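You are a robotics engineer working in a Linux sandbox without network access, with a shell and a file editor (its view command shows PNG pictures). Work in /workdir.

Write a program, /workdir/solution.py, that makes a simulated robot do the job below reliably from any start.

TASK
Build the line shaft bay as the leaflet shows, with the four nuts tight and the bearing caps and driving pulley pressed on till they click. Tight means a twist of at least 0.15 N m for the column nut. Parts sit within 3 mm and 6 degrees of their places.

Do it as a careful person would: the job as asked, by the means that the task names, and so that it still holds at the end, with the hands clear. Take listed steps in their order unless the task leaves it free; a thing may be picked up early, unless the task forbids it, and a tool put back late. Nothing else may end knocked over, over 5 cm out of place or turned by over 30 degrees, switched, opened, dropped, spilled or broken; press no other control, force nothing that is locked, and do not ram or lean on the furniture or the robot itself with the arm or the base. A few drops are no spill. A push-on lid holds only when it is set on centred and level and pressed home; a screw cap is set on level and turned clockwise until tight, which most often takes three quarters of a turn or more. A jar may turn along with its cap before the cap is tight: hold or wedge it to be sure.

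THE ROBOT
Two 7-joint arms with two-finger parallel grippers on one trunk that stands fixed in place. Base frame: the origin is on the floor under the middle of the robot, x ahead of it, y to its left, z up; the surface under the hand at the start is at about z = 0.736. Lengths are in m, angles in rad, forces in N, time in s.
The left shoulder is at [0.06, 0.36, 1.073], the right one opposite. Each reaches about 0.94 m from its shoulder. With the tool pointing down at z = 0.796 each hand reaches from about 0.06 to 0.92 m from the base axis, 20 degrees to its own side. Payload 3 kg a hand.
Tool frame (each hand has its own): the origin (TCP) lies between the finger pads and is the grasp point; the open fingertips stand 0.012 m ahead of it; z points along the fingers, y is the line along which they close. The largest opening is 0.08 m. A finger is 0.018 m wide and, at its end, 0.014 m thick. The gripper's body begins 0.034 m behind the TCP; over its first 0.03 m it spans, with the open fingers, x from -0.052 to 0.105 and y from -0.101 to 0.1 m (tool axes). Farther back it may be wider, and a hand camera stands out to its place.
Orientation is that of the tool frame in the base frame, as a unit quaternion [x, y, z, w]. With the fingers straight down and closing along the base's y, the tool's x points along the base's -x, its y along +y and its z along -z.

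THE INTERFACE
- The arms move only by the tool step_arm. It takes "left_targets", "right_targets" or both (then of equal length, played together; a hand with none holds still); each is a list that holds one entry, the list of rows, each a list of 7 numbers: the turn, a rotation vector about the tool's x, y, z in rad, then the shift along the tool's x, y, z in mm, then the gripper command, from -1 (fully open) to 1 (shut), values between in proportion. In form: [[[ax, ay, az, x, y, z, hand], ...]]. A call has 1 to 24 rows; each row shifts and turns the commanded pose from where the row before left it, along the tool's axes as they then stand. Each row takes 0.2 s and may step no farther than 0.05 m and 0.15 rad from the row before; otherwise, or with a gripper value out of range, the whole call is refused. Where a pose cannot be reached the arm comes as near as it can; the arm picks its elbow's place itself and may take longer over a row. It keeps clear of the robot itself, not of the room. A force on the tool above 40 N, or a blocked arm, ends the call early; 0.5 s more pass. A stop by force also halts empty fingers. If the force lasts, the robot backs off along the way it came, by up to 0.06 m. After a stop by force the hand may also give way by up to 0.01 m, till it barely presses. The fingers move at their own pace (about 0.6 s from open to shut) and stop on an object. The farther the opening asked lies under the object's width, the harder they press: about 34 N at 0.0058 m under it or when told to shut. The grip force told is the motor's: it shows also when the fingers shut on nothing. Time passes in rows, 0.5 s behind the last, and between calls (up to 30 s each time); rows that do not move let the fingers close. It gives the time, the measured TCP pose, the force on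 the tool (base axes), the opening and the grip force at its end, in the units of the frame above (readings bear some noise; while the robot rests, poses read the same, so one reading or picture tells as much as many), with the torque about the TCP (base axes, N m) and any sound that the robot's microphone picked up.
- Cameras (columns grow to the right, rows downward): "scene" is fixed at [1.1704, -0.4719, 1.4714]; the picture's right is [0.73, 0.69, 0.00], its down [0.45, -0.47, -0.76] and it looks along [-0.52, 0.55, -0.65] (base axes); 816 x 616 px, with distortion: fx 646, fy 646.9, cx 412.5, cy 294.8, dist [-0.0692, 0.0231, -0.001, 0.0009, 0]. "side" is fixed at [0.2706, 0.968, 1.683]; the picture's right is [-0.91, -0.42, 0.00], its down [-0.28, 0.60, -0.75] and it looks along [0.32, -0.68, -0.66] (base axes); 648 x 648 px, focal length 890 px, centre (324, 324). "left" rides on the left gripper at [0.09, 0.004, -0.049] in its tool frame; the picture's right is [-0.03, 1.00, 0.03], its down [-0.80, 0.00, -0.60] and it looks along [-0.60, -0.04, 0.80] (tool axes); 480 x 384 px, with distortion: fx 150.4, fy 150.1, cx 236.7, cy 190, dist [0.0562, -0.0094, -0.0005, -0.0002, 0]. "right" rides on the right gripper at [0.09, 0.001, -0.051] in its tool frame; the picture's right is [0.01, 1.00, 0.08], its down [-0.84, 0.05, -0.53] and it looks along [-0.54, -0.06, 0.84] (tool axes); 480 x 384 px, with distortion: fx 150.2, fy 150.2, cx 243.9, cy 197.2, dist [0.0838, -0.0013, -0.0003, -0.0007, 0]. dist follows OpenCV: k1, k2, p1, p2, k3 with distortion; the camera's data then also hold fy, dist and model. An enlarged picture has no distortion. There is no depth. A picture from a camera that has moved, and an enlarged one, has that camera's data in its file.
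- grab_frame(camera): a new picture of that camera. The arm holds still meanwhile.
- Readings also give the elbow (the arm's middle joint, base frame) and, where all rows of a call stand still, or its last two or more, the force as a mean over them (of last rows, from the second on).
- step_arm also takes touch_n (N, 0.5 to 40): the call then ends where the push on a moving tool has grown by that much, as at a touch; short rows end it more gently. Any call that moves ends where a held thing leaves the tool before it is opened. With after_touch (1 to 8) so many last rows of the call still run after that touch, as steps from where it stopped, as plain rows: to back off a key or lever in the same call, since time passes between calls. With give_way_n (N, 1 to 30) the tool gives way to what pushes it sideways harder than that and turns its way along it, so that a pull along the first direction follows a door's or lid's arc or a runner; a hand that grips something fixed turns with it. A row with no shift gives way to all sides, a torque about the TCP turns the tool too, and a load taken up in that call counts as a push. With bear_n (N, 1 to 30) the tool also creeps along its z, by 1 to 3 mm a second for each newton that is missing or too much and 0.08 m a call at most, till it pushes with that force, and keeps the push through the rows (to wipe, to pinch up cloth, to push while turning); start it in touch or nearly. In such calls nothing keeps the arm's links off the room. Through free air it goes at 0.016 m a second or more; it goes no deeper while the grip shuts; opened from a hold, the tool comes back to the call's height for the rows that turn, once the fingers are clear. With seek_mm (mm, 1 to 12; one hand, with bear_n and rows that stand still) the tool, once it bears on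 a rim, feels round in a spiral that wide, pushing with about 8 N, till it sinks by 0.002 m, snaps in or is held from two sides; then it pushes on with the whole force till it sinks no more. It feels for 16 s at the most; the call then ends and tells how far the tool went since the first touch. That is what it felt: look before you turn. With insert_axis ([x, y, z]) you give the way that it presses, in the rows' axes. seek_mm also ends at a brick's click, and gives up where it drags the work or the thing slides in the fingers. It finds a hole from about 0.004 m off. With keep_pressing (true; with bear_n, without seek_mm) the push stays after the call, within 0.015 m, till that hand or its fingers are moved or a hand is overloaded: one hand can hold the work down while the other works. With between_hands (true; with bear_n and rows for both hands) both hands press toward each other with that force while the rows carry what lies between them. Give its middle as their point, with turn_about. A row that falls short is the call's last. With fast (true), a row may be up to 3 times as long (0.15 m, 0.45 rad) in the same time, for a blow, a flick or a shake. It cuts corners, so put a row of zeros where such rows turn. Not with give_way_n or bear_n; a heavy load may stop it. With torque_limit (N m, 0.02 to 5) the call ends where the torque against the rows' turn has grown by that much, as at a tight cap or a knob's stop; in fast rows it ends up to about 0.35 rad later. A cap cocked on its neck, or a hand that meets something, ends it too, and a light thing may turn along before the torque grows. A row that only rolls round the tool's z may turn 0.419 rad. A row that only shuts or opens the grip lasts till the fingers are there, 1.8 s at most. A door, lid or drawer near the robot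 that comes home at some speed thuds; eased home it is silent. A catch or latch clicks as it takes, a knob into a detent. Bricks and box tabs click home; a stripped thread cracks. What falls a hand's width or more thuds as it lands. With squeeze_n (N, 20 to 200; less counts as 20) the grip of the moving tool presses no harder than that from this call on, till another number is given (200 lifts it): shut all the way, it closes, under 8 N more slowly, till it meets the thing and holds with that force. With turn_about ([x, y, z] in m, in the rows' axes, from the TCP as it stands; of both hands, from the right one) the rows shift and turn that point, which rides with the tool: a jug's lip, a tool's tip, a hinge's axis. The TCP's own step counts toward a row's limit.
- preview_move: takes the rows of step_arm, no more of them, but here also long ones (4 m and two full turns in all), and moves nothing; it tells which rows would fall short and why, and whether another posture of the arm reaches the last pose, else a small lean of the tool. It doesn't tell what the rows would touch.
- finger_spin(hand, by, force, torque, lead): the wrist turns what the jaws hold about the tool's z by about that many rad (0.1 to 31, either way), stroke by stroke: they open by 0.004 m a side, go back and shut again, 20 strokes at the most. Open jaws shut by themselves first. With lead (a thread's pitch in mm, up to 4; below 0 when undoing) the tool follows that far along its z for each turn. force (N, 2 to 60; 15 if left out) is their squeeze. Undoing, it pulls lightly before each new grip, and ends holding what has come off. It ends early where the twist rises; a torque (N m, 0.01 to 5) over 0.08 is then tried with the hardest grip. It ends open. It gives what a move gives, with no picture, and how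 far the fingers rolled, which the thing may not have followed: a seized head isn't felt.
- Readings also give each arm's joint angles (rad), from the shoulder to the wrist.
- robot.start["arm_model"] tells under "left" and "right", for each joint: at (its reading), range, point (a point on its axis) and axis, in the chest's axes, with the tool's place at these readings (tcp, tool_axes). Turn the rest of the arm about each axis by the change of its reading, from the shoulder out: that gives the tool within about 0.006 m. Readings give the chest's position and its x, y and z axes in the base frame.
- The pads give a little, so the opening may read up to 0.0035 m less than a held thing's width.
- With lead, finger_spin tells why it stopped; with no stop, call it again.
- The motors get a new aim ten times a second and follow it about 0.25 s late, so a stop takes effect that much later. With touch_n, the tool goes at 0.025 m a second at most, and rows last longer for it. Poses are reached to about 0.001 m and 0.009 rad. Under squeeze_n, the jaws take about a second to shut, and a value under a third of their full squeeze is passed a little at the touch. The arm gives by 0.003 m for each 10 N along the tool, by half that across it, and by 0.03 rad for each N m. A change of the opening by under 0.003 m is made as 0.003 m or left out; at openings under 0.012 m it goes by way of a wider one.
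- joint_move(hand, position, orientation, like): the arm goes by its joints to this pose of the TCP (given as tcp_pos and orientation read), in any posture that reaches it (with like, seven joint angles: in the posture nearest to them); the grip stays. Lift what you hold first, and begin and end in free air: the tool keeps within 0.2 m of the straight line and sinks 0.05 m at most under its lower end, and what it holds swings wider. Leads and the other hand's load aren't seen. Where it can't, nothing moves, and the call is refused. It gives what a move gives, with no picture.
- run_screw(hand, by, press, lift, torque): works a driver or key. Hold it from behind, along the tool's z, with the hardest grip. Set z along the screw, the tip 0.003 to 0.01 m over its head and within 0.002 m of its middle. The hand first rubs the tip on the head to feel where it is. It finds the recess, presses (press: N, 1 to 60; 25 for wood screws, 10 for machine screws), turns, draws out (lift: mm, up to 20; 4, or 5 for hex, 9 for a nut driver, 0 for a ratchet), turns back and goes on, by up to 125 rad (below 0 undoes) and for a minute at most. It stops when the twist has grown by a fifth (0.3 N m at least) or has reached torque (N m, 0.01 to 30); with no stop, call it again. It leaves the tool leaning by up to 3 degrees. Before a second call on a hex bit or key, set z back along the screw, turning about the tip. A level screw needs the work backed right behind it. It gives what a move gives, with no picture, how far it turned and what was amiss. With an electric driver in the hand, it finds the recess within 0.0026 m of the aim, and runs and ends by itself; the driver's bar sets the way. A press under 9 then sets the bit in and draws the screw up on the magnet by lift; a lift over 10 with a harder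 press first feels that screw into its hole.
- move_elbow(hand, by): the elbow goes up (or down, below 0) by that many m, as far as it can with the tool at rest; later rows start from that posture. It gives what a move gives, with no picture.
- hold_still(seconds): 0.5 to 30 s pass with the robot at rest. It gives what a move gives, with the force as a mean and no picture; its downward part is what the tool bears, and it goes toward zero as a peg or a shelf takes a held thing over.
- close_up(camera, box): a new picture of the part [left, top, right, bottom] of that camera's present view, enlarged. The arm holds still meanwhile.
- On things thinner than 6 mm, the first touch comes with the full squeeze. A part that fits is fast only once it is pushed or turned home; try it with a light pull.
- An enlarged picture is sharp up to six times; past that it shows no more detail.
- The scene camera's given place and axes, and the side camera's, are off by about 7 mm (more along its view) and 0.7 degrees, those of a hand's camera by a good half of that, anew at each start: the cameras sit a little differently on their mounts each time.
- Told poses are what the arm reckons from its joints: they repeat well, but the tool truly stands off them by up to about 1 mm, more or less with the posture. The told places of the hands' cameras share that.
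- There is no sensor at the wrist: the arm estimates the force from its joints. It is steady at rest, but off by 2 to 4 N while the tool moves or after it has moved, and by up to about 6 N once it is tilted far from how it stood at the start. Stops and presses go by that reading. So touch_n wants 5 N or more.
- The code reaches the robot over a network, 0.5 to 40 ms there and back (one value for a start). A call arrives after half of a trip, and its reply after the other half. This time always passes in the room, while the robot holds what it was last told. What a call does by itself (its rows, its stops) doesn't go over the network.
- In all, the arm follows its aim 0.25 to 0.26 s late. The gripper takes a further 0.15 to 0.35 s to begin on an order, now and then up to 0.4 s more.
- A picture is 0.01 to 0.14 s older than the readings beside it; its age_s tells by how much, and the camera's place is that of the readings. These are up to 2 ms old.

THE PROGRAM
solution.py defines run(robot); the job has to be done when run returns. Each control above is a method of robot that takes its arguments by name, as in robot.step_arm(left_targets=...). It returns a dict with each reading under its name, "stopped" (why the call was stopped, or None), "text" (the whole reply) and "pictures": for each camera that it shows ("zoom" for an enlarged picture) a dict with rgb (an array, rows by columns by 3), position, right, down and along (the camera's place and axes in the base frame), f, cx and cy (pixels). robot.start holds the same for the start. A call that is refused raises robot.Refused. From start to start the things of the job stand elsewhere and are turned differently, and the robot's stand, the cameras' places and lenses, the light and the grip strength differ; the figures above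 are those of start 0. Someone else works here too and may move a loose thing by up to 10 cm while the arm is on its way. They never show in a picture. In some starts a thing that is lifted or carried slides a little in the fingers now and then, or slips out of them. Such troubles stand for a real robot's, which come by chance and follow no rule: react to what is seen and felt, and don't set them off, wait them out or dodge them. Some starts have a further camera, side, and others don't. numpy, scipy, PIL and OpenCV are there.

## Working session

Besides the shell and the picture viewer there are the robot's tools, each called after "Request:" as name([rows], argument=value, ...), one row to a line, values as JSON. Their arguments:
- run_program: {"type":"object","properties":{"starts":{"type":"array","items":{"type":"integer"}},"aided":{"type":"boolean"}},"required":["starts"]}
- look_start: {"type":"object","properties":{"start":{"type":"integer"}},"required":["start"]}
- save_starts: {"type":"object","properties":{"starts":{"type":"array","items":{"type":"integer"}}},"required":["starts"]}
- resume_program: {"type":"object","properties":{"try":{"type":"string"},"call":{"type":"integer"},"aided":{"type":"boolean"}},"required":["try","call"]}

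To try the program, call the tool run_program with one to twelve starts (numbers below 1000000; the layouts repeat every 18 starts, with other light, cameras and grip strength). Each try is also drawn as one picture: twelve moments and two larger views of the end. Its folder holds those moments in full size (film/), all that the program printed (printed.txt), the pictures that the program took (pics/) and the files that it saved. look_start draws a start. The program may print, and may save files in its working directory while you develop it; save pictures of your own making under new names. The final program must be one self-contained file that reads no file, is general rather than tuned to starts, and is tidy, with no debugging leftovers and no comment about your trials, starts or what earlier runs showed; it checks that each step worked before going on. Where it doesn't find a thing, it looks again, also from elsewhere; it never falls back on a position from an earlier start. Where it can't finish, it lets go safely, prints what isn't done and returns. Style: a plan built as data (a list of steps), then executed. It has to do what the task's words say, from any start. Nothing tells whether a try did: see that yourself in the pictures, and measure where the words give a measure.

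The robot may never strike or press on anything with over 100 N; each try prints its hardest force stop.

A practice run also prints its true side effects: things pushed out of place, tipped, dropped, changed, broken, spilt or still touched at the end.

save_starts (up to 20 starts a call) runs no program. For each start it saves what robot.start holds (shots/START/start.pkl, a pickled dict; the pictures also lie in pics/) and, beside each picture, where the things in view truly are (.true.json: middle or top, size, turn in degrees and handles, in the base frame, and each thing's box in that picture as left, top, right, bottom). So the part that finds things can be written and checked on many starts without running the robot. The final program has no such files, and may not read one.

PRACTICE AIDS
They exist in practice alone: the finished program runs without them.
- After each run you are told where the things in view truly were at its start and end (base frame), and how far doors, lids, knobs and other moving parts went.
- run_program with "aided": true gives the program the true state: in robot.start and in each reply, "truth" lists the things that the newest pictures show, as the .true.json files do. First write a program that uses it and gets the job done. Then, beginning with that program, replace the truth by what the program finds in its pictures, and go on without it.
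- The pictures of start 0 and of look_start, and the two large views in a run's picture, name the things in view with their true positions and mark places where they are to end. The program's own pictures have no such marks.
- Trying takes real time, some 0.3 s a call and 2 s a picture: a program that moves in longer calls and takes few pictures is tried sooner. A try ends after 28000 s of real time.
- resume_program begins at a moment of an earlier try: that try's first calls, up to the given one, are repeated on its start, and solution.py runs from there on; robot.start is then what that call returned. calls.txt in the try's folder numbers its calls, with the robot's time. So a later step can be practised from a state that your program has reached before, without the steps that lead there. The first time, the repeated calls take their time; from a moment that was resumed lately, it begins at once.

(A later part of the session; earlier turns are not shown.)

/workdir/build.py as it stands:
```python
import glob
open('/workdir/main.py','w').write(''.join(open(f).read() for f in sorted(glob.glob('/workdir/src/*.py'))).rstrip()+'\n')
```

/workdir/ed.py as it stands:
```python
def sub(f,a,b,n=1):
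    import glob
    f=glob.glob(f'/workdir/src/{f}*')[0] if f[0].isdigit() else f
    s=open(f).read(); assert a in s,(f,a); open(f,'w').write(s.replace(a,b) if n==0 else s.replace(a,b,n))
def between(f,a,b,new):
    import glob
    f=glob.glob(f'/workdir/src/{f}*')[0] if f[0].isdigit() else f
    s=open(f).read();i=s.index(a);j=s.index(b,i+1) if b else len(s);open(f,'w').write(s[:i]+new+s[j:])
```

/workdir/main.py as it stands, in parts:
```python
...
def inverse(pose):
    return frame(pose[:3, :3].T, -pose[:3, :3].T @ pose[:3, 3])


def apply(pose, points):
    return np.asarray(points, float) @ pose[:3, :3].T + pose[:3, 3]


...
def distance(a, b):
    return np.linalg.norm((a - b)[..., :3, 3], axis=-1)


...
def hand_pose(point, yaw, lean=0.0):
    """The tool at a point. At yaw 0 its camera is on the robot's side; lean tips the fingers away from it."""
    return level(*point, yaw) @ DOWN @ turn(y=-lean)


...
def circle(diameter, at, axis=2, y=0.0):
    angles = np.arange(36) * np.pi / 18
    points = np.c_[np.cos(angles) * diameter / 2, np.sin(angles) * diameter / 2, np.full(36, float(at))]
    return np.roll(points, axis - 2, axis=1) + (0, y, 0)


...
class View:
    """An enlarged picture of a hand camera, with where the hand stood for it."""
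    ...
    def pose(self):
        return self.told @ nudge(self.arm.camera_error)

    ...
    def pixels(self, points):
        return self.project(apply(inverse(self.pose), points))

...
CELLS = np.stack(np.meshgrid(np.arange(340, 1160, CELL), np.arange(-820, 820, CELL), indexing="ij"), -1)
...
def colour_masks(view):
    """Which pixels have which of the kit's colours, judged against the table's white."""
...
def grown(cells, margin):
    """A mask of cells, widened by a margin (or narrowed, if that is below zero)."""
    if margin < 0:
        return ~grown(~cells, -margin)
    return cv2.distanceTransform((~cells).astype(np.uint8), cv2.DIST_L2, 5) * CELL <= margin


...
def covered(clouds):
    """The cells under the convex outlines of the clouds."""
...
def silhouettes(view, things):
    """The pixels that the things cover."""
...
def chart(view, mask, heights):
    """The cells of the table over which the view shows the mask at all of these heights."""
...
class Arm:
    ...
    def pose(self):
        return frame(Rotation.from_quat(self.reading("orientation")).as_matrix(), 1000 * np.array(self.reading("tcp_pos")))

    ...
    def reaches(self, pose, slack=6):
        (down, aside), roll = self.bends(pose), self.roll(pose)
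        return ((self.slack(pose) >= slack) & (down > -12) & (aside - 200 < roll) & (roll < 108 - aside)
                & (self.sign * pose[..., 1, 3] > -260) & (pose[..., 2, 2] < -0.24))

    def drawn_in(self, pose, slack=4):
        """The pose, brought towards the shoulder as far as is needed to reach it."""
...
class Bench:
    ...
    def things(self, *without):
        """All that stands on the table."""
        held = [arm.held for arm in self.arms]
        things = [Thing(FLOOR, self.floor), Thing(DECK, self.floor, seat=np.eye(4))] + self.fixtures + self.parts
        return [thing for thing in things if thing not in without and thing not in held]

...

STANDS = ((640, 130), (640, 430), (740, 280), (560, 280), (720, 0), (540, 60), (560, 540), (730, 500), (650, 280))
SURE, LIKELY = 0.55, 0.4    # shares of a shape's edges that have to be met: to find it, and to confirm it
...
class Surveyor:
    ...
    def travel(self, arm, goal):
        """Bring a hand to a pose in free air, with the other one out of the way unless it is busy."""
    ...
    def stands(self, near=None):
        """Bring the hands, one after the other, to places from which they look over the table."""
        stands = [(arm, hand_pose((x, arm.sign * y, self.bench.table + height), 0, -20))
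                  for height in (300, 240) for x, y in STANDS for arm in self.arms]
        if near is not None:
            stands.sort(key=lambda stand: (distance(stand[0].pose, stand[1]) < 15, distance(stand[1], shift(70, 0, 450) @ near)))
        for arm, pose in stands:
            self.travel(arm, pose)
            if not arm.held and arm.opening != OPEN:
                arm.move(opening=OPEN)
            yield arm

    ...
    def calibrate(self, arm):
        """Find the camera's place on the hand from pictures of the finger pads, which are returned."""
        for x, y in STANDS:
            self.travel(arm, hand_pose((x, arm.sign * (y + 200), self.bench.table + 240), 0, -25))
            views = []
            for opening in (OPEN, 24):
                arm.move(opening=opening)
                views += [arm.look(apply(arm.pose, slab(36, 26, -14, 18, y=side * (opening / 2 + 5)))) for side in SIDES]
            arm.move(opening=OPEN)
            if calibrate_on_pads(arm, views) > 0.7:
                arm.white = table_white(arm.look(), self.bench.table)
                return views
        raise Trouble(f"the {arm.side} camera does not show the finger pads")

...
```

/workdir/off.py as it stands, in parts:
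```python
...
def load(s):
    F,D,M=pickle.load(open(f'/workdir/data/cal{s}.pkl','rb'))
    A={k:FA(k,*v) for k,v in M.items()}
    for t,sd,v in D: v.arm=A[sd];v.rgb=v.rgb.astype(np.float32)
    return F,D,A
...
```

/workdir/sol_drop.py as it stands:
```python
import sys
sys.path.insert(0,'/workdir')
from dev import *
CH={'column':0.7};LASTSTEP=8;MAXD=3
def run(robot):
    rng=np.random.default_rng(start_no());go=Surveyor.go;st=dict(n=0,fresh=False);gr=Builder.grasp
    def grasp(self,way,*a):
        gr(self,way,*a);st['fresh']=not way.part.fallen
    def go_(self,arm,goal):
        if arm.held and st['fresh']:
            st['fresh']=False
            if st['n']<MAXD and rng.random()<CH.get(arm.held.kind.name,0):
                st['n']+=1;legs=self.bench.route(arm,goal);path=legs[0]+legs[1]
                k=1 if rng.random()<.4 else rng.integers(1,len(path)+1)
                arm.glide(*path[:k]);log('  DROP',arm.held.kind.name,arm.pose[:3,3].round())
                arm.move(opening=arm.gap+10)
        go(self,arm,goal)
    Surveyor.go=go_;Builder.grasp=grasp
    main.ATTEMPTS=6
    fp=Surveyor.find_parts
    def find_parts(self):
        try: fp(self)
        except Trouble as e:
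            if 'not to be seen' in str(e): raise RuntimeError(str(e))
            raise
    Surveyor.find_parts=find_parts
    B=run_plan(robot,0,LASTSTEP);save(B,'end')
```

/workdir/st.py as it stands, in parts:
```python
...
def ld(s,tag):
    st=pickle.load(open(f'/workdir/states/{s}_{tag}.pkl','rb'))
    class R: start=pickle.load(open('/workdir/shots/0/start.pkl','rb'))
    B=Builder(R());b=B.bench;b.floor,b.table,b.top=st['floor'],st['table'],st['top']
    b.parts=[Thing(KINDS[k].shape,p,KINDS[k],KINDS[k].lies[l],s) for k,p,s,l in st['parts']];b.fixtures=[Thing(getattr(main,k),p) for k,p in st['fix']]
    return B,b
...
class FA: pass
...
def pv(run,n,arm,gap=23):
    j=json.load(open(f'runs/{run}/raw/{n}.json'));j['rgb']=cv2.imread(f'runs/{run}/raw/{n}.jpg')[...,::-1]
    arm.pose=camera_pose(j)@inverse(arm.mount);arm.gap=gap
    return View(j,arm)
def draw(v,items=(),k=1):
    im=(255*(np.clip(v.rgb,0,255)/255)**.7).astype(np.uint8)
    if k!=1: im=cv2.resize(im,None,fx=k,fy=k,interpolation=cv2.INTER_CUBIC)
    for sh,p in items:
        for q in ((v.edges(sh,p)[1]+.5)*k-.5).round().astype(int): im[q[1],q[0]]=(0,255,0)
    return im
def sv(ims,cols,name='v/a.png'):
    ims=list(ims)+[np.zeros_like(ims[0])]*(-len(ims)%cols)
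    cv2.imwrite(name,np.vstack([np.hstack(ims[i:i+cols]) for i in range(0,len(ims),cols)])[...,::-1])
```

Request:
run_program(starts=[86,87,88,89,90,91,92,93])

```text
start 86: the program ran to its end; ended at 384 s after 309 calls; force stops 0; side effects: none; picture: runs/044_start86/film.png
truly, at the start (base frame, m): bay floor middle [0.759, -0.131, 0.756], turned -94.0 degrees; bay column middle [0.888, 0.051, 0.808], turned -119.0 degrees; bay column middle [0.932, 0.147, 0.808], turned -147.0 degrees; bay column middle [0.842, -0.383, 0.808], turned -73.0 degrees; bay column middle [0.866, -0.465, 0.808], turned -59.0 degrees; bay girder middle [0.731, 0.226, 0.752], turned -99.0 degrees; shaft bearing middle [0.632, 0.055, 0.755], turned 89.0 degrees; bay girder middle [0.815, 0.31, 0.752], turned -75.0 degrees; shaft bearing middle [0.62, 0.108, 0.755], turned -100.0 degrees; line shaft middle [0.692, -0.404, 0.774], turned 146.0 degrees; column nut middle [0.596, -0.03, 0.749], turned -113.0 degrees; column nut middle [0.597, -0.098, 0.749], turned -96.0 degrees; column nut middle [0.602, -0.175, 0.749], turned -61.0 degrees; column nut middle [0.56, -0.181, 0.749], turned -88.0 degrees; bearing cap middle [0.832, 0.137, 0.753], turned 112.0 degrees; bearing cap middle [0.787, 0.102, 0.753], turned -81.0 degrees
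truly, at the end (base frame, m): bay floor middle [0.759, -0.131, 0.756], turned -94.0 degrees; bay column middle [0.888, 0.051, 0.808], turned -119.0 degrees; bay column middle [0.932, 0.147, 0.808], turned -147.0 degrees; bay column middle [0.842, -0.383, 0.808], turned -73.0 degrees; bay column middle [0.866, -0.465, 0.808], turned -59.0 degrees; bay girder middle [0.731, 0.226, 0.752], turned -99.0 degrees; shaft bearing middle [0.632, 0.055, 0.755], turned 89.0 degrees; bay girder middle [0.815, 0.31, 0.752], turned -75.0 degrees; shaft bearing middle [0.62, 0.108, 0.755], turned -100.0 degrees; line shaft middle [0.692, -0.404, 0.774], turned 146.0 degrees; column nut middle [0.596, -0.03, 0.749], turned -113.0 degrees; column nut middle [0.597, -0.098, 0.749], turned -96.0 degrees; column nut middle [0.602, -0.175, 0.749], turned -61.0 degrees; column nut middle [0.56, -0.181, 0.749], turned -88.0 degrees; bearing cap middle [0.832, 0.137, 0.753], turned 112.0 degrees; bearing cap middle [0.787, 0.102, 0.753], turned -81.0 degrees
309 FAILED a column is not to be seen
calls 309 real 276

start 87: the program ran to its end; ended at 726 s after 547 calls; force stops 1, the hardest at 52 N; side effects: lb column on the floor; picture: runs/044_start87/film.png
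truly, at the start (base frame, m): bay floor middle [0.717, -0.125, 0.758], turned -109.0 degrees; bay column middle [0.812, 0.088, 0.81], turned -62.0 degrees; bay column middle [0.907, 0.127, 0.81], turned -136.0 degrees; bay column middle [0.819, -0.327, 0.81], turned -88.0 degrees; bay column middle [0.84, -0.404, 0.81], turned -113.0 degrees; bay girder middle [0.776, 0.18, 0.754], turned -82.0 degrees; shaft bearing middle [0.824, 0.008, 0.757], turned -109.0 degrees; bay girder middle [0.67, 0.295, 0.754], turned -146.0 degrees; shaft bearing middle [0.764, 0.058, 0.757], turned -81.0 degrees; line shaft middle [0.669, -0.456, 0.776], turned 151.0 degrees; column nut middle [0.557, -0.091, 0.751], turned -82.0 degrees; column nut middle [0.686, 0.075, 0.751], turned -117.0 degrees; column nut middle [0.582, -0.057, 0.751], turned -73.0 degrees; column nut middle [0.612, -0.282, 0.751], turned -118.0 degrees; bearing cap middle [0.612, -0.002, 0.755], turned -103.0 degrees; bearing cap middle [0.637, 0.044, 0.755], turned -76.0 degrees
truly, at the end (base frame, m): bay floor middle [0.716, -0.126, 0.758], turned -108.0 degrees; bay column middle [0.41, -0.759, 0.016], turned -79.0 degrees; bay column middle [0.907, 0.127, 0.81], turned -136.0 degrees; bay column middle [0.819, -0.327, 0.81], turned -88.0 degrees; bay column middle [0.84, -0.404, 0.81], turned -113.0 degrees; bay girder middle [0.776, 0.18, 0.754], turned -82.0 degrees; shaft bearing middle [0.552, 0.0, 0.757], turned -180.0 degrees; bay girder middle [0.67, 0.295, 0.754], turned -146.0 degrees; shaft bearing middle [0.764, 0.058, 0.757], turned -81.0 degrees; line shaft middle [0.669, -0.456, 0.776], turned 151.0 degrees; column nut middle [0.557, -0.091, 0.751], turned -82.0 degrees; column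 nut middle [0.692, 0.075, 0.751], turned -117.0 degrees; column nut middle [0.582, -0.057, 0.751], turned -73.0 degrees; column nut middle [0.612, -0.282, 0.751], turned -118.0 degrees; bearing cap middle [0.612, -0.003, 0.755], turned -104.0 degrees; bearing cap middle [0.641, 0.061, 0.755], turned -178.0 degrees
152 making room: the column slipped out of the fingers
239 far left column: the column sits askew in the fingers
260 far left column: the right arm was stopped: stopped in row 1 (right hand): the force on the tool passed its limit at 52 N (the readings are from after the stop); the commanded pose is now the measured one
310 far left column: the column slipped out of the fingers
368 far left column: the column slipped out of the fingers
547 FAILED a column is not to be seen
calls 547 real 621

start 88: the program ran to its end; ended at 562 s after 325 calls; force stops 0; side effects: none; picture: runs/044_start88/film.png
truly, at the start (base frame, m): bay floor middle [0.719, -0.096, 0.764], turned -93.0 degrees; bay column middle [0.861, 0.118, 0.816], turned -135.0 degrees; bay column middle [0.857, 0.185, 0.816], turned -134.0 degrees; bay column middle [0.759, -0.298, 0.816], turned -106.0 degrees; bay column middle [0.891, -0.348, 0.816], turned -110.0 degrees; bay girder middle [0.767, 0.234, 0.76], turned -86.0 degrees; shaft bearing middle [0.695, 0.097, 0.763], turned -72.0 degrees; bay girder middle [0.768, 0.341, 0.76], turned -116.0 degrees; shaft bearing middle [0.573, 0.078, 0.763], turned 75.0 degrees; line shaft middle [0.699, -0.441, 0.781], turned 141.0 degrees; column nut middle [0.562, -0.069, 0.757], turned -131.0 degrees; column nut middle [0.564, 0.018, 0.757], turned -59.0 degrees; column nut middle [0.646, -0.253, 0.757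], turned -109.0 degrees; column nut middle [0.586, -0.253, 0.757], turned -110.0 degrees; bearing cap middle [0.632, 0.088, 0.761], turned -82.0 degrees; bearing cap middle [0.679, 0.185, 0.761], turned 113.0 degrees
truly, at the end (base frame, m): bay floor middle [0.719, -0.096, 0.764], turned -93.0 degrees; bay column middle [0.861, 0.118, 0.816], turned -135.0 degrees; bay column middle [0.857, 0.185, 0.816], turned -134.0 degrees; bay column middle [0.684, 0.165, 0.761], turned 98.0 degrees; bay column middle [0.891, -0.348, 0.816], turned -110.0 degrees; bay girder middle [0.767, 0.234, 0.76], turned -86.0 degrees; shaft bearing middle [0.695, 0.097, 0.763], turned -72.0 degrees; bay girder middle [0.768, 0.341, 0.76], turned -116.0 degrees; shaft bearing middle [0.57, 0.078, 0.763], turned 73.0 degrees; line shaft middle [0.699, -0.441, 0.782], turned 141.0 degrees; column nut middle [0.564, -0.071, 0.757], turned -131.0 degrees; column nut middle [0.561, 0.018, 0.757], turned -55.0 degrees; column nut middle [0.646, -0.253, 0.757], turned -109.0 degrees; column nut middle [0.586, -0.253, 0.757], turned -110.0 degrees; bearing cap middle [0.632, 0.088, 0.761], turned -82.0 degrees; bearing cap middle [0.679, 0.187, 0.761], turned 107.0 degrees
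144 far left column: the column slipped out of the fingers
202 far left column: the column slipped out of the fingers
219 far left column: the column is not where it was
236 far left column: the column is not where it was
301 far left column: the column slipped out of the fingers
320 far left column: the left arm fell short of its aim
320 FAILED 2
calls 325 real 577

start 89: the program ran to its end; ended at 1030 s after 585 calls; force stops 0; side effects: none; picture: runs/044_start89/film.png
truly, at the start (base frame, m): bay floor middle [0.717, -0.168, 0.752], turned -90.0 degrees; bay column middle [0.808, 0.046, 0.804], turned -91.0 degrees; bay column middle [0.899, -0.025, 0.804], turned -82.0 degrees; bay column middle [0.826, -0.387, 0.804], turned -102.0 degrees; bay column middle [0.887, -0.434, 0.804], turned -69.0 degrees; bay girder middle [0.736, 0.17, 0.748], turned -88.0 degrees; shaft bearing middle [0.747, 0.105, 0.752], turned -126.0 degrees; bay girder middle [0.763, 0.224, 0.748], turned -95.0 degrees; shaft bearing middle [0.565, 0.068, 0.752], turned -71.0 degrees; line shaft middle [0.697, -0.425, 0.77], turned -178.0 degrees; column nut middle [0.584, -0.15, 0.745], turned -63.0 degrees; column nut middle [0.555, -0.027, 0.745], turned -67.0 degrees; column nut middle [0.559, -0.213, 0.745], turned -122.0 degrees; column nut middle [0.527, -0.246, 0.745], turned -74.0 degrees; bearing cap middle [0.696, 0.043, 0.749], turned -72.0 degrees; bearing cap middle [0.625, 0.074, 0.749], turned -123.0 degrees
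truly, at the end (base frame, m): bay floor middle [0.717, -0.168, 0.752], turned -90.0 degrees; bay column middle [0.826, -0.045, 0.75], turned 99.0 degrees; bay column middle [0.662, -0.092, 0.824], turned -90.0 degrees; bay column middle [0.771, -0.243, 0.824], turned 180.0 degrees; bay column middle [0.773, -0.093, 0.824], turned 90.0 degrees; bay girder middle [0.736, 0.17, 0.748], turned -88.0 degrees; shaft bearing middle [0.747, 0.105, 0.752], turned -126.0 degrees; bay girder middle [0.763, 0.224, 0.748], turned -95.0 degrees; shaft bearing middle [0.565, 0.068, 0.752], turned -71.0 degrees; line shaft middle [0.696, -0.425, 0.77], turned -179.0 degrees; column nut middle [0.584, -0.15, 0.745], turned -63.0 degrees; column nut middle [0.555, -0.027, 0.745], turned -67.0 degrees; column nut middle [0.559, -0.213, 0.745], turned -122.0 degrees; column nut middle [0.527, -0.246, 0.745], turned -74.0 degrees; bearing cap middle [0.696, 0.046, 0.749], turned -78.0 degrees; bearing cap middle [0.625, 0.074, 0.749], turned -123.0 degrees
180 far left column: the column slipped out of the fingers
203 far left column: the column slipped out of the fingers
316 far left column: the right arm fell short of its aim
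329 far left column: the right arm fell short of its aim
517 near left column: the column slipped out of the fingers
558 near right column: no hand can bring a column to its place
567 near right column: no hand can bring a column to its place
571 near right column: no hand can bring a column to its place
575 near right column: no hand can bring a column to its place
579 near right column: no hand can bring a column to its place
583 near right column: no hand can bring a column to its place
583 FAILED 5
calls 585 real 1067

start 90: the program ran to its end; ended at 403 s after 316 calls; force stops 0; side effects: none; picture: runs/044_start90/film.png
truly, at the start (base frame, m): bay floor middle [0.762, 0.062, 0.751], turned -100.0 degrees; bay column middle [0.836, 0.271, 0.803], turned -100.0 degrees; bay column middle [0.782, 0.262, 0.803], turned -70.0 degrees; bay column middle [0.881, -0.091, 0.803], turned -92.0 degrees; bay column middle [0.948, -0.145, 0.803], turned -110.0 degrees; bay girder middle [0.559, 0.366, 0.747], turned -62.0 degrees; shaft bearing middle [0.718, 0.281, 0.75], turned -74.0 degrees; bay girder middle [0.73, 0.429, 0.747], turned -83.0 degrees; shaft bearing middle [0.789, 0.357, 0.75], turned -91.0 degrees; line shaft middle [0.778, -0.219, 0.769], turned 177.0 degrees; column nut middle [0.624, 0.053, 0.744], turned -99.0 degrees; column nut middle [0.56, 0.06, 0.744], turned -108.0 degrees; column nut middle [0.619, -0.016, 0.744], turned -107.0 degrees; column nut middle [0.692, -0.099, 0.744], turned -88.0 degrees; bearing cap middle [0.623, 0.279, 0.748], turned -67.0 degrees; bearing cap middle [0.564, 0.32, 0.748], turned -56.0 degrees
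truly, at the end (base frame, m): bay floor middle [0.762, 0.062, 0.751], turned -100.0 degrees; bay column middle [0.836, 0.271, 0.803], turned -100.0 degrees; bay column middle [0.782, 0.262, 0.803], turned -70.0 degrees; bay column middle [0.881, -0.091, 0.803], turned -92.0 degrees; bay column middle [0.948, -0.145, 0.803], turned -110.0 degrees; bay girder middle [0.559, 0.366, 0.747], turned -62.0 degrees; shaft bearing middle [0.718, 0.281, 0.75], turned -74.0 degrees; bay girder middle [0.73, 0.429, 0.747], turned -83.0 degrees; shaft bearing middle [0.789, 0.357, 0.75], turned -91.0 degrees; line shaft middle [0.778, -0.219, 0.769], turned 177.0 degrees; column nut middle [0.624, 0.053, 0.744], turned -99.0 degrees; column nut middle [0.56, 0.06, 0.744], turned -108.0 degrees; column nut middle [0.619, -0.016, 0.744], turned -107.0 degrees; column nut middle [0.692, -0.099, 0.744], turned -88.0 degrees; bearing cap middle [0.623, 0.279, 0.748], turned -67.0 degrees; bearing cap middle [0.564, 0.32, 0.748], turned -56.0 degrees
316 FAILED a column is not to be seen
calls 316 real 291

start 91: the program ran to its end; ended at 728 s after 570 calls; force stops 0; side effects: none; picture: runs/044_start91/film.png
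truly, at the start (base frame, m): bay floor middle [0.807, -0.135, 0.753], turned -106.0 degrees; bay column middle [0.818, 0.034, 0.805], turned -53.0 degrees; bay column middle [0.893, 0.085, 0.805], turned -89.0 degrees; bay column middle [0.788, -0.302, 0.805], turned -71.0 degrees; bay column middle [0.892, -0.383, 0.805], turned -109.0 degrees; bay girder middle [0.77, 0.234, 0.749], turned -99.0 degrees; shaft bearing middle [0.571, 0.089, 0.753], turned 80.0 degrees; bay girder middle [0.778, 0.319, 0.749], turned -111.0 degrees; shaft bearing middle [0.719, 0.115, 0.753], turned 52.0 degrees; line shaft middle [0.711, -0.425, 0.771], turned 172.0 degrees; column nut middle [0.633, -0.122, 0.746], turned -104.0 degrees; column nut middle [0.673, -0.032, 0.746], turned -66.0 degrees; column nut middle [0.561, -0.047, 0.746], turned -101.0 degrees; column nut middle [0.612, -0.238, 0.746], turned -118.0 degrees; bearing cap middle [0.661, 0.099, 0.75], turned -80.0 degrees; bearing cap middle [0.806, 0.148, 0.75], turned -94.0 degrees
truly, at the end (base frame, m): bay floor middle [0.807, -0.135, 0.753], turned -106.0 degrees; bay column middle [0.839, -0.223, 0.825], turned -106.0 degrees; bay column middle [0.733, -0.191, 0.825], turned -106.0 degrees; bay column middle [0.881, -0.078, 0.825], turned 164.0 degrees; bay column middle [0.775, -0.047, 0.825], turned -16.0 degrees; bay girder middle [0.829, -0.063, 0.874], turned 74.0 degrees; shaft bearing middle [0.571, 0.089, 0.753], turned 80.0 degrees; bay girder middle [0.786, -0.206, 0.874], turned 74.0 degrees; shaft bearing middle [0.719, 0.115, 0.753], turned 52.0 degrees; line shaft middle [0.711, -0.425, 0.771], turned 172.0 degrees; column nut middle [0.633, -0.122, 0.746], turned -104.0 degrees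; column nut middle [0.673, -0.032, 0.746], turned -66.0 degrees; column nut middle [0.561, -0.047, 0.746], turned -101.0 degrees; column nut middle [0.612, -0.238, 0.746], turned -118.0 degrees; bearing cap middle [0.661, 0.099, 0.75], turned -80.0 degrees; bearing cap middle [0.806, 0.148, 0.75], turned -94.0 degrees
145 far left column: the column slipped out of the fingers
203 far left column: the column slipped out of the fingers
293 far right column: the column slipped out of the fingers
calls 570 real 688

start 92: the program ran to its end; ended at 650 s after 521 calls; force stops 0; side effects: none; picture: runs/044_start92/film.png
truly, at the start (base frame, m): bay floor middle [0.79, 0.14, 0.751], turned -73.0 degrees; bay column middle [0.73, 0.358, 0.803], turned -37.0 degrees; bay column middle [0.842, 0.407, 0.803], turned -58.0 degrees; bay column middle [0.882, 0.002, 0.803], turned -105.0 degrees; bay column middle [0.93, -0.096, 0.803], turned -65.0 degrees; bay girder middle [0.602, 0.428, 0.747], turned -97.0 degrees; shaft bearing middle [0.663, 0.36, 0.751], turned -80.0 degrees; bay girder middle [0.586, 0.562, 0.747], turned -77.0 degrees; shaft bearing middle [0.513, 0.34, 0.751], turned 85.0 degrees; line shaft middle [0.826, -0.127, 0.769], turned -175.0 degrees; column nut middle [0.624, 0.146, 0.744], turned -66.0 degrees; column nut middle [0.622, 0.235, 0.744], turned -77.0 degrees; column nut middle [0.614, 0.01, 0.744], turned -94.0 degrees; column nut middle [0.682, 0.033, 0.744], turned -36.0 degrees; bearing cap middle [0.588, 0.345, 0.748], turned -65.0 degrees; bearing cap middle [0.713, 0.457, 0.748], turned 138.0 degrees
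truly, at the end (base frame, m): bay floor middle [0.79, 0.14, 0.751], turned -73.0 degrees; bay column middle [0.821, 0.228, 0.823], turned 107.0 degrees; bay column middle [0.865, 0.085, 0.823], turned 18.0 degrees; bay column middle [0.716, 0.195, 0.823], turned -73.0 degrees; bay column middle [0.761, 0.052, 0.823], turned 17.0 degrees; bay girder middle [0.768, 0.212, 0.872], turned -73.0 degrees; shaft bearing middle [0.663, 0.36, 0.751], turned -80.0 degrees; bay girder middle [0.814, 0.068, 0.872], turned -73.0 degrees; shaft bearing middle [0.513, 0.34, 0.751], turned 85.0 degrees; line shaft middle [0.826, -0.127, 0.769], turned -175.0 degrees; column nut middle [0.624, 0.146, 0.744], turned -66.0 degrees; column nut middle [0.622, 0.235, 0.744], turned -77.0 degrees; column nut middle [0.614, 0.01, 0.744], turned -94.0 degrees; column nut middle [0.682, 0.033, 0.744], turned -36.0 degrees; bearing cap middle [0.588, 0.345, 0.748], turned -65.0 degrees; bearing cap middle [0.713, 0.457, 0.748], turned 138.0 degrees
160 far left column: the column slipped out of the fingers
244 far left column: the column slipped out of the fingers
267 far left column: the column slipped out of the fingers
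calls 521 real 617

start 93: the program ran to its end; ended at 836 s after 646 calls; force stops 0; side effects: none; picture: runs/044_start93/film.png
truly, at the start (base frame, m): bay floor middle [0.779, -0.114, 0.763], turned -100.0 degrees; bay column middle [0.85, 0.065, 0.815], turned -90.0 degrees; bay column middle [0.869, 0.136, 0.815], turned -67.0 degrees; bay column middle [0.879, -0.299, 0.815], turned -139.0 degrees; bay column middle [0.826, -0.415, 0.815], turned -102.0 degrees; bay girder middle [0.693, 0.229, 0.76], turned -94.0 degrees; shaft bearing middle [0.737, 0.087, 0.763], turned -67.0 degrees; bay girder middle [0.761, 0.368, 0.76], turned -91.0 degrees; shaft bearing middle [0.643, 0.079, 0.763], turned -63.0 degrees; line shaft middle [0.728, -0.445, 0.781], turned -162.0 degrees; column nut middle [0.589, -0.085, 0.756], turned -92.0 degrees; column nut middle [0.635, 0.028, 0.756], turned -124.0 degrees; column nut middle [0.619, -0.147, 0.756], turned -97.0 degrees; column nut middle [0.602, -0.267, 0.756], turned -87.0 degrees; bearing cap middle [0.799, 0.134, 0.76], turned -74.0 degrees; bearing cap middle [0.631, 0.135, 0.76], turned -95.0 degrees
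truly, at the end (base frame, m): bay floor middle [0.779, -0.114, 0.763], turned -100.0 degrees; bay column middle [0.712, -0.178, 0.835], turned -10.0 degrees; bay column middle [0.737, -0.031, 0.835], turned -100.0 degrees; bay column middle [0.846, -0.05, 0.835], turned 170.0 degrees; bay column middle [0.82, -0.198, 0.835], turned 80.0 degrees; bay girder middle [0.791, -0.042, 0.885], turned 80.0 degrees; shaft bearing middle [0.737, 0.087, 0.763], turned -67.0 degrees; bay girder middle [0.766, -0.188, 0.885], turned 80.0 degrees; shaft bearing middle [0.643, 0.079, 0.763], turned -63.0 degrees; line shaft middle [0.728, -0.445, 0.781], turned -162.0 degrees; column nut middle [0.589, -0.085, 0.756], turned -92.0 degrees; column nut middle [0.635, 0.028, 0.756], turned -124.0 degrees; column nut middle [0.619, -0.147, 0.756], turned -97.0 degrees; column nut middle [0.602, -0.267, 0.756], turned -87.0 degrees; bearing cap middle [0.799, 0.134, 0.76], turned -74.0 degrees; bearing cap middle [0.631, 0.135, 0.76], turned -95.0 degrees
175 far right column: the column slipped out of the fingers
231 far right column: the column slipped out of the fingers
288 near left column: the column slipped out of the fingers
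367 near right column: the column is not where it was
419 near right column: the column slipped out of the fingers
473 near right column: the column slipped out of the fingers
570 right girder: the girder slipped out of the fingers
calls 646 real 782
```

```bash
cd /workdir; for s in 86 90; do echo == $s; grep -n "ID" runs/044_start$s/log.txt | cut -c1-90 | awk '{$1="";print}' | tr '\n' ';' | cut -c1-1800; echo; grep "LEAFLET" runs/044_start$s/log.txt | cut -c1-150; done
```

```text
== 86
 ID [731. 226.] gir0:0.72 ADDED; ID [732. 216.] sha0:0.26; ID [627. 109.] nut0:0.29 bea0:0.82 cap0:0.57 ADDED; ID [639. 55.] nut0:0.22 bea0:0.77 cap0:0.53 ADDED; ID [ 603. -174.] nut0:0.86 bea0:0.27 cap0:0.28 ADDED; ID [597. -97.] nut0:0.80 bea0:0.29 cap0:0.27 ADDED; ID [597. -30.] nut0:0.76 bea0:0.29 cap0:0.27 ADDED; ID [834. 138.] nut0:0.26 bea0:0.45 cap0:0.88 ADDED; ID [790. 102.] nut0:0.28 bea0:0.48 cap0:0.87 ADDED; ID [ 561. -180.] nut0:0.87 bea0:0.49 cap0:0.42 ADDED; ID [ 593. -322.] pul0:0.70 ADDED; ID [ 693. -403.] sha0:0.82 ADDED; ID [816. 310.] gir0:0.71 ADDED; ID [ 842. -383.] col0:0.84 ADDED; ID [ 867. -465.] col0:0.84 ADDED; ID [889. 51.] col0:0.78 ADDED;

   fit12 @70 find_leaflet<survey<_run_module_as_main LEAFLET met 0.63 len 501 x [-0.88 -2.02  0.    0.    0.   -0.24]
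   fit13 @70 find_leaflet<survey<_run_module_as_main LEAFLET met 0.65 len 492 x [ 0.59  3.53  0.    0.    0.   -1.41]
   fit14 @70 find_leaflet<survey<_run_module_as_main LEAFLET met 0.63 len 501 x [-4.84 -1.98  0.    0.    0.    1.73]
== 90
 ID [ 677. -179.] pul0:0.74 ADDED; ID [ 677. -179.] pul0:0.75; ID [730. 427.] gir0:0.76 ADDED; ID [559. 365.] gir0:0.82 ADDED; ID [702. 399.] sha0:0.22; ID [ 764. -114.] nut0:0.21 bea0:0.31 cap0:0.30; ID [ 660. -175.] nut0:0.33 bea0:0.36 cap0:0.40; ID [710. 277.] nut0:0.32 bea0:0.78 cap0:0.40 ADDED; ID [570. 320.] nut0:0.29 bea0:0.44 cap0:0.96 ADDED; ID [690. -99.] nut0:0.78 bea0:0.27 cap0:0.27 ADDED; ID [628. 277.] nut0:0.24 bea0:0.42 cap0:0.90 ADDED; ID [618. -16.] nut0:0.75 bea0:0.31 cap0:0.31 ADDED; ID [623. 52.] nut0:0.67 bea0:0.30 cap0:0.29 ADDED; ID [781. 356.] nut0:0.33 bea0:0.64 cap0:0.46 ADDED; ID [880. -92.] col0:0.87 ADDED; ID [ 777. -219.] sha0:0.78 ADDED; ID [560. 60.] nut0:0.77 bea0:0.28 cap0:0.31 ADDED; ID [782. 260.] col0:0.82 ADDED; ID [836. 269.] col0:0.84 ADDED;

   fit12 @69 find_leaflet<survey<_run_module_as_main LEAFLET met 0.59 len 610 x [-2.12  0.12  0.    0.    0.   -0.07]
   fit13 @69 find_leaflet<survey<_run_module_as_main LEAFLET met 0.58 len 610 x [-2.15 -3.9   0.    0.    0.    1.88]
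   fit14 @69 find_leaflet<survey<_run_module_as_main LEAFLET met 0.61 len 609 x [-2.75 -1.66  0.    0.    0.   -0.3 ]
```

```bash
cd /workdir && cat > t35.py <<'E'
from st import *
s=int(sys.argv[1]);run=f'044_start{s}';P=np.array(eval(sys.argv[2]),float)
B,b=ld(s,'end');A={}
for k,d in zip('lr',pickle.load(open(f'states/{s}_end.pkl','rb'))['arms']):
    a=FA();vars(a).update(d);a.held=None;A[k]=a
L=open(f'runs/{run}/log.txt').read()
ns=[(int(m.group(1))+1,m.group(2)) for m in re.finditer(r'#(\d+) t\d+ hold (\w) look<scan',L)]
i=np.unravel_index(np.linalg.norm(CELLS-P,axis=2).argmin(),CELLS.shape[:2]);ims=[]
table=covered([CELLS[b.surface]]);print('in table',table[i],'leaflet',b.fixtures[0].pose[:3,3],'local',apply(inverse(b.fixtures[0].pose),np.r_[P,b.table]))
near=np.linalg.norm(CELLS-P,axis=2)<25
for n,k in ns:
    v=pv(run,n,A[k],80);m=colour_masks(v);d=np.linalg.norm(P-v.pose[:2,3])
    if d<380:
        unk=~silhouettes(v,b.things())
        print(n,k,v.pose[:3,3],round(d),[int((chart(v,m['green'],[b.table+h])&near).sum()) for h in (10,50,90)],int((chart(v,m['green'],b.table+np.array([10,50,90]))&near).sum()),int((chart(v,unk,[b.table+10])&near).sum()))
        im=draw(v);q=v.pixels(np.r_[P,b.table]);cv2.circle(im,tuple(q.astype(int)),10,(255,0,0),1);ims.append(im)
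sv(ims[:9],3)
E
python3 t35.py 86 "(932,147)"; cp v/a.png v/b.png; python3 t35.py 90 "(948,-145)"
```

```text
in table True leaflet [ 964.3 -144.   741. ] local [-271.5 -109.8    0. ]
73 l [ 576.5  128.3 1126.5] 356 [29, 0, 0] 0 55
114 l [ 675.5  279.9 1126.6] 289 [25, 2, 1] 0 62
139 l [ 619.5   18.3 1126.1] 338 [66, 20, 0] 0 122
147 r [ 620.1  -24.5 1124.1] 356 [41, 12, 0] 0 70
191 l [ 585.1  277.7 1125.8] 371 [43, 0, 0] 0 79
203 l [ 576.   127.6 1065.9] 357 [0, 0, 0] 0 0
227 l [ 675.7  278.6 1066.1] 288 [9, 0, 0] 0 31
252 l [ 632.3   11.5 1065.9] 329 [31, 0, 0] 0 41
259 r [ 630.6  -17.8 1064.6] 344 [15, 0, 0] 0 24
303 l [ 585.7  278.6 1066.1] 370 [0, 0, 0] 0 0
in table True leaflet [926.9 200.  735.6] local [343.9 -34.9   0. ]
93 r [ 575.7 -123.5 1110.6] 373 [76, 46, 0] 0 122
121 r [ 675.5 -273.6 1110.8] 301 [18, 0, 0] 0 35
140 l [ 620.3   24.7 1112.1] 369 [106, 49, 46] 33 44
149 r [ 620.9  -12.6 1110.6] 353 [92, 41, 54] 36 81
214 r [ 575.  -124.6 1051. ] 374 [33, 0, 0] 0 43
240 r [ 676.3 -273.9 1051.6] 301 [2, 0, 0] 0 12
259 l [ 631.6   19.3 1051.1] 357 [94, 44, 0] 0 37
266 r [ 631.7   -5.9 1051.2] 346 [91, 37, 0] 0 83
```

View /workdir/v/b.png

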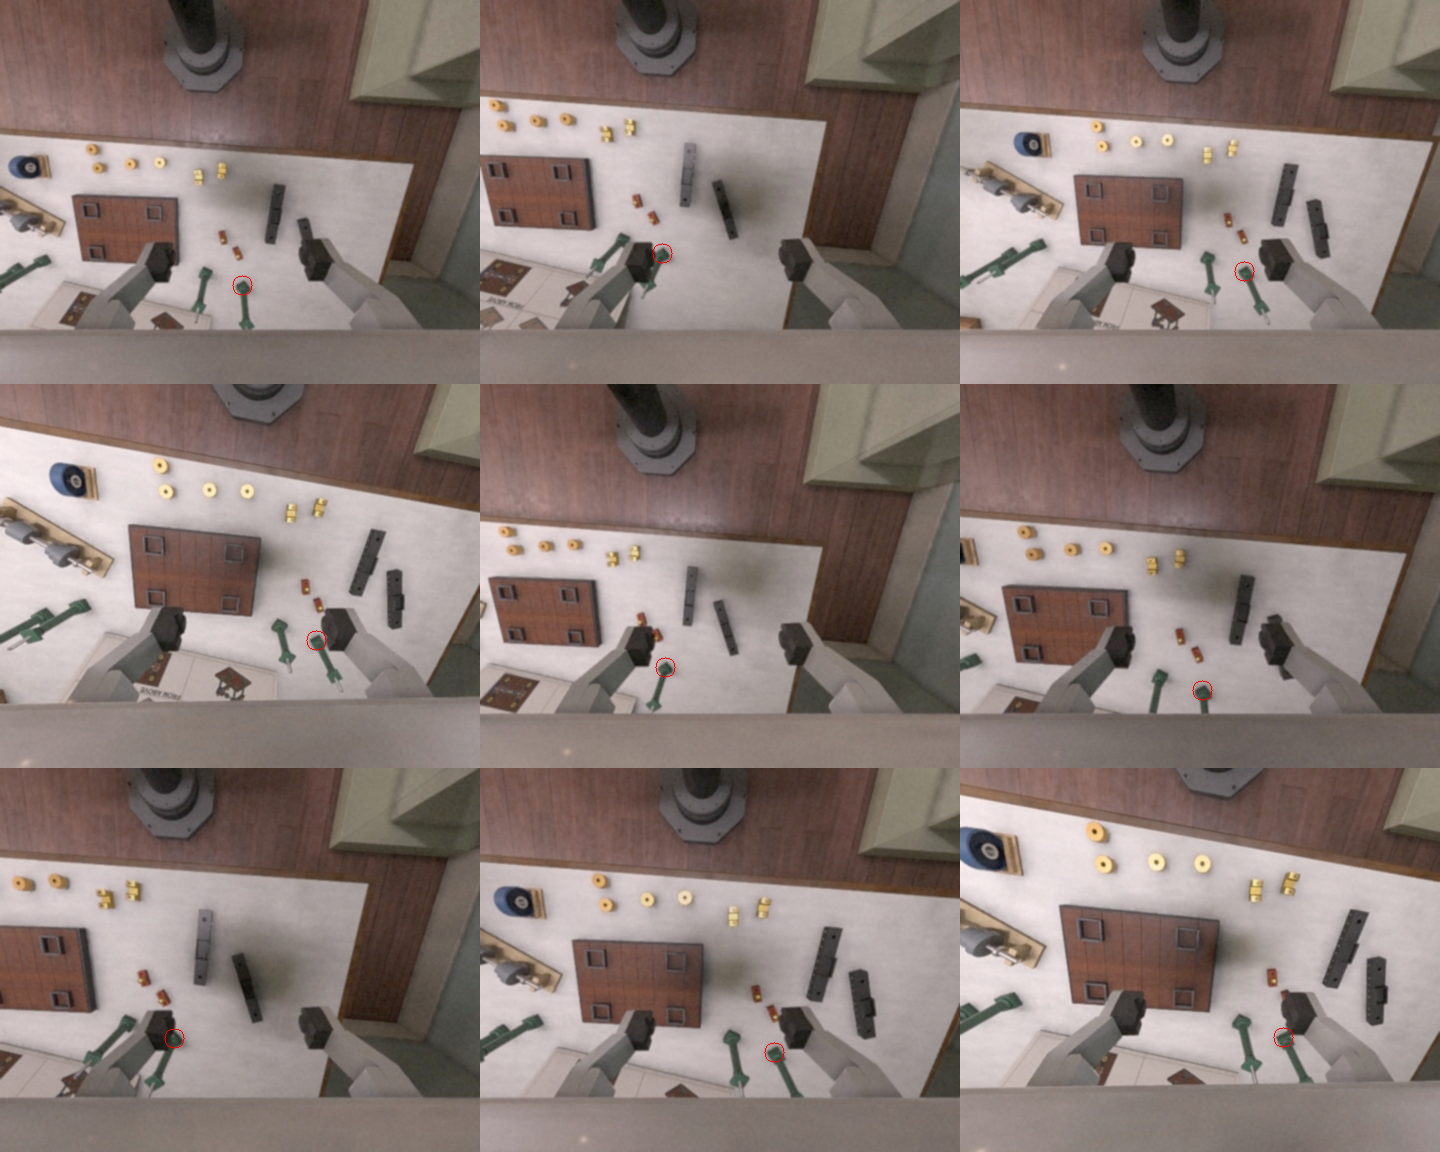

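```bash
cd /workdir && cat > t36.py <<'E'
from st import *
B,b=ld(86,'end')
def view(arm,pose):
    f=FA();f.pose=pose;f.gap=80;f.held=None;f.camera_error=np.zeros(6);c=pose@arm.mount
    return View(dict(right=c[:3,0],down=c[:3,1],along=c[:3,2],position=c[:3,3]/1000,f=150,cx=240,cy=192,rgb=np.zeros((384,480,3))),f)
def cover(st):
    out=[]
    for hs in ((10,50,90),(10,)):
        n=np.zeros(CELLS.shape[:2],int)
        for arm,pose in st:
            v=view(arm,arm.drawn_in(pose))
            n+=grown(chart(v,np.ones((384,480),bool),b.table+np.array(hs)),-12)&(np.linalg.norm(CELLS-v.pose[:2,3],axis=2)<340)
        out.append(n)
    for x in range(500,1060,40):
        i=(x-340)//4;print(x,*(''.join(str(min(9,n[i,j-3:j+4].min())) for j in range(205,370,5)) for n in out))
B.travel=lambda a,p:S.append((a,p));S=[]
for a in B.stands(): pass
cover(S);print(len(S),[(round(distance(a.drawn_in(p),p)),bool(a.reaches(a.drawn_in(p),0))) for a,p in S[::2]])
E
python3 t36.py; cat > e_.py <<'E'
from ed import *
between('60','STANDS = ','SURE,','''# Where the left hand looks from, as x, y and lean; the right one mirrors that.
STANDS = ((640, 130, -20), (640, 430, -20), (820, 280, 5), (560, 280, -20), (800, 40, 10), (540, 60, -20), (560, 540, -20),
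          (800, 500, 5), (720, 280, -20), (840, 170, 10), (680, 0, -20), (840, 390, 10))
''')
sub('60','''self.bench.table + height), 0, -20))
                  for height in (300, 240) for x, y in STANDS''','''self.bench.table + height), 0, lean))
                  for height in (300, 240) for x, y, lean in STANDS''')
sub('60','''        for x, y in STANDS:
            self.travel(arm, hand_pose((x, arm.sign * (y + 200), self.bench.table + 240), 0, -25))''','''        for x, y in itertools.product((640, 740, 560), (330, 630, 480)):
            self.travel(arm, hand_pose((x, arm.sign * y, self.bench.table + 240), 0, -25))''')
E
python3 e_.py; python3 build.py; python3 t36.py
```

```text
500 999999999999999999999999999997755 999999999999999999999999999999966
540 999999999999999999999999999999866 999999999999999999999999999999966
580 999999999999999999999999999999966 999999999999999999999999999999966
620 999999999999999999999999999999855 999999999999999999999999999999966
660 999999999999999999999999999999854 999999999999999999999999999999966
700 999999999999999999999999999999754 999999999999999999999999999999865
740 999999999999999999988888998886644 999999999999999999999999999997755
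780 999866656799999988877777776655332 999999999999999999999999999966444
820 888744333458899557644455775552110 988887666669999999976666887764442
860 665532111334433344322233334421000 887775445666755677765555556422111
900 222332111243333333323333332221000 444664333664444444764444444222100
940 222211000111111111111111111111000 444433111222222222232222222222100
980 000000001111111111111111111111100 000000002222222222222222222222200
1020 000000000000000000000000000000000 000000000000000000000000000000000
36 [(0, True), (0, True), (0, True), (0, True), (41, True), (0, True), (0, True), (0, True), (0, True), (0, True), (0, True), (0, True), (0, True), (27, True), (0, True), (0, True), (0, True), (0, True)]
500 999999999999999999998887777775544 999999999999999999999998888886644
540 999999999999999999999999888777544 999999999999999999999999888888644
580 999999999999999999999999888877744 999999999999999999999999888888844
620 999999999999999999988888888887533 999999999999999999999998888888644
660 999999999999999997766676688885432 999999999999999999999997788886644
700 999999999999999999999888877877754 999999999999999999999999999999865
740 999999999999999999999999998766644 999999999999999999999999999999976
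780 999999999999999999999999998887443 999999999999999999999999999999866
820 999999999999999999999999999986553 999999999999999999999999999998664
860 999999999999999999999998877866444 999999999999999999999999989866444
900 999999999999999999999999776664444 999999999999999999999999886664444
940 999998899999999999988886666444444 999998899999999999998886666444444
980 888888888889777788888666644444331 888888888889888899988666644444442
1020 866644454446666666655554444444110 866644464446666666666664444444220
48 [(0, True), (0, True), (0, True), (0, True), (0, True), (0, True), (0, True), (0, True), (0, True), (0, True), (5, True), (0, True), (0, True), (0, True), (0, True), (0, True), (0, True), (0, True), (0, True), (0, True), (0, True), (0, True), (0, True), (0, True)]
```

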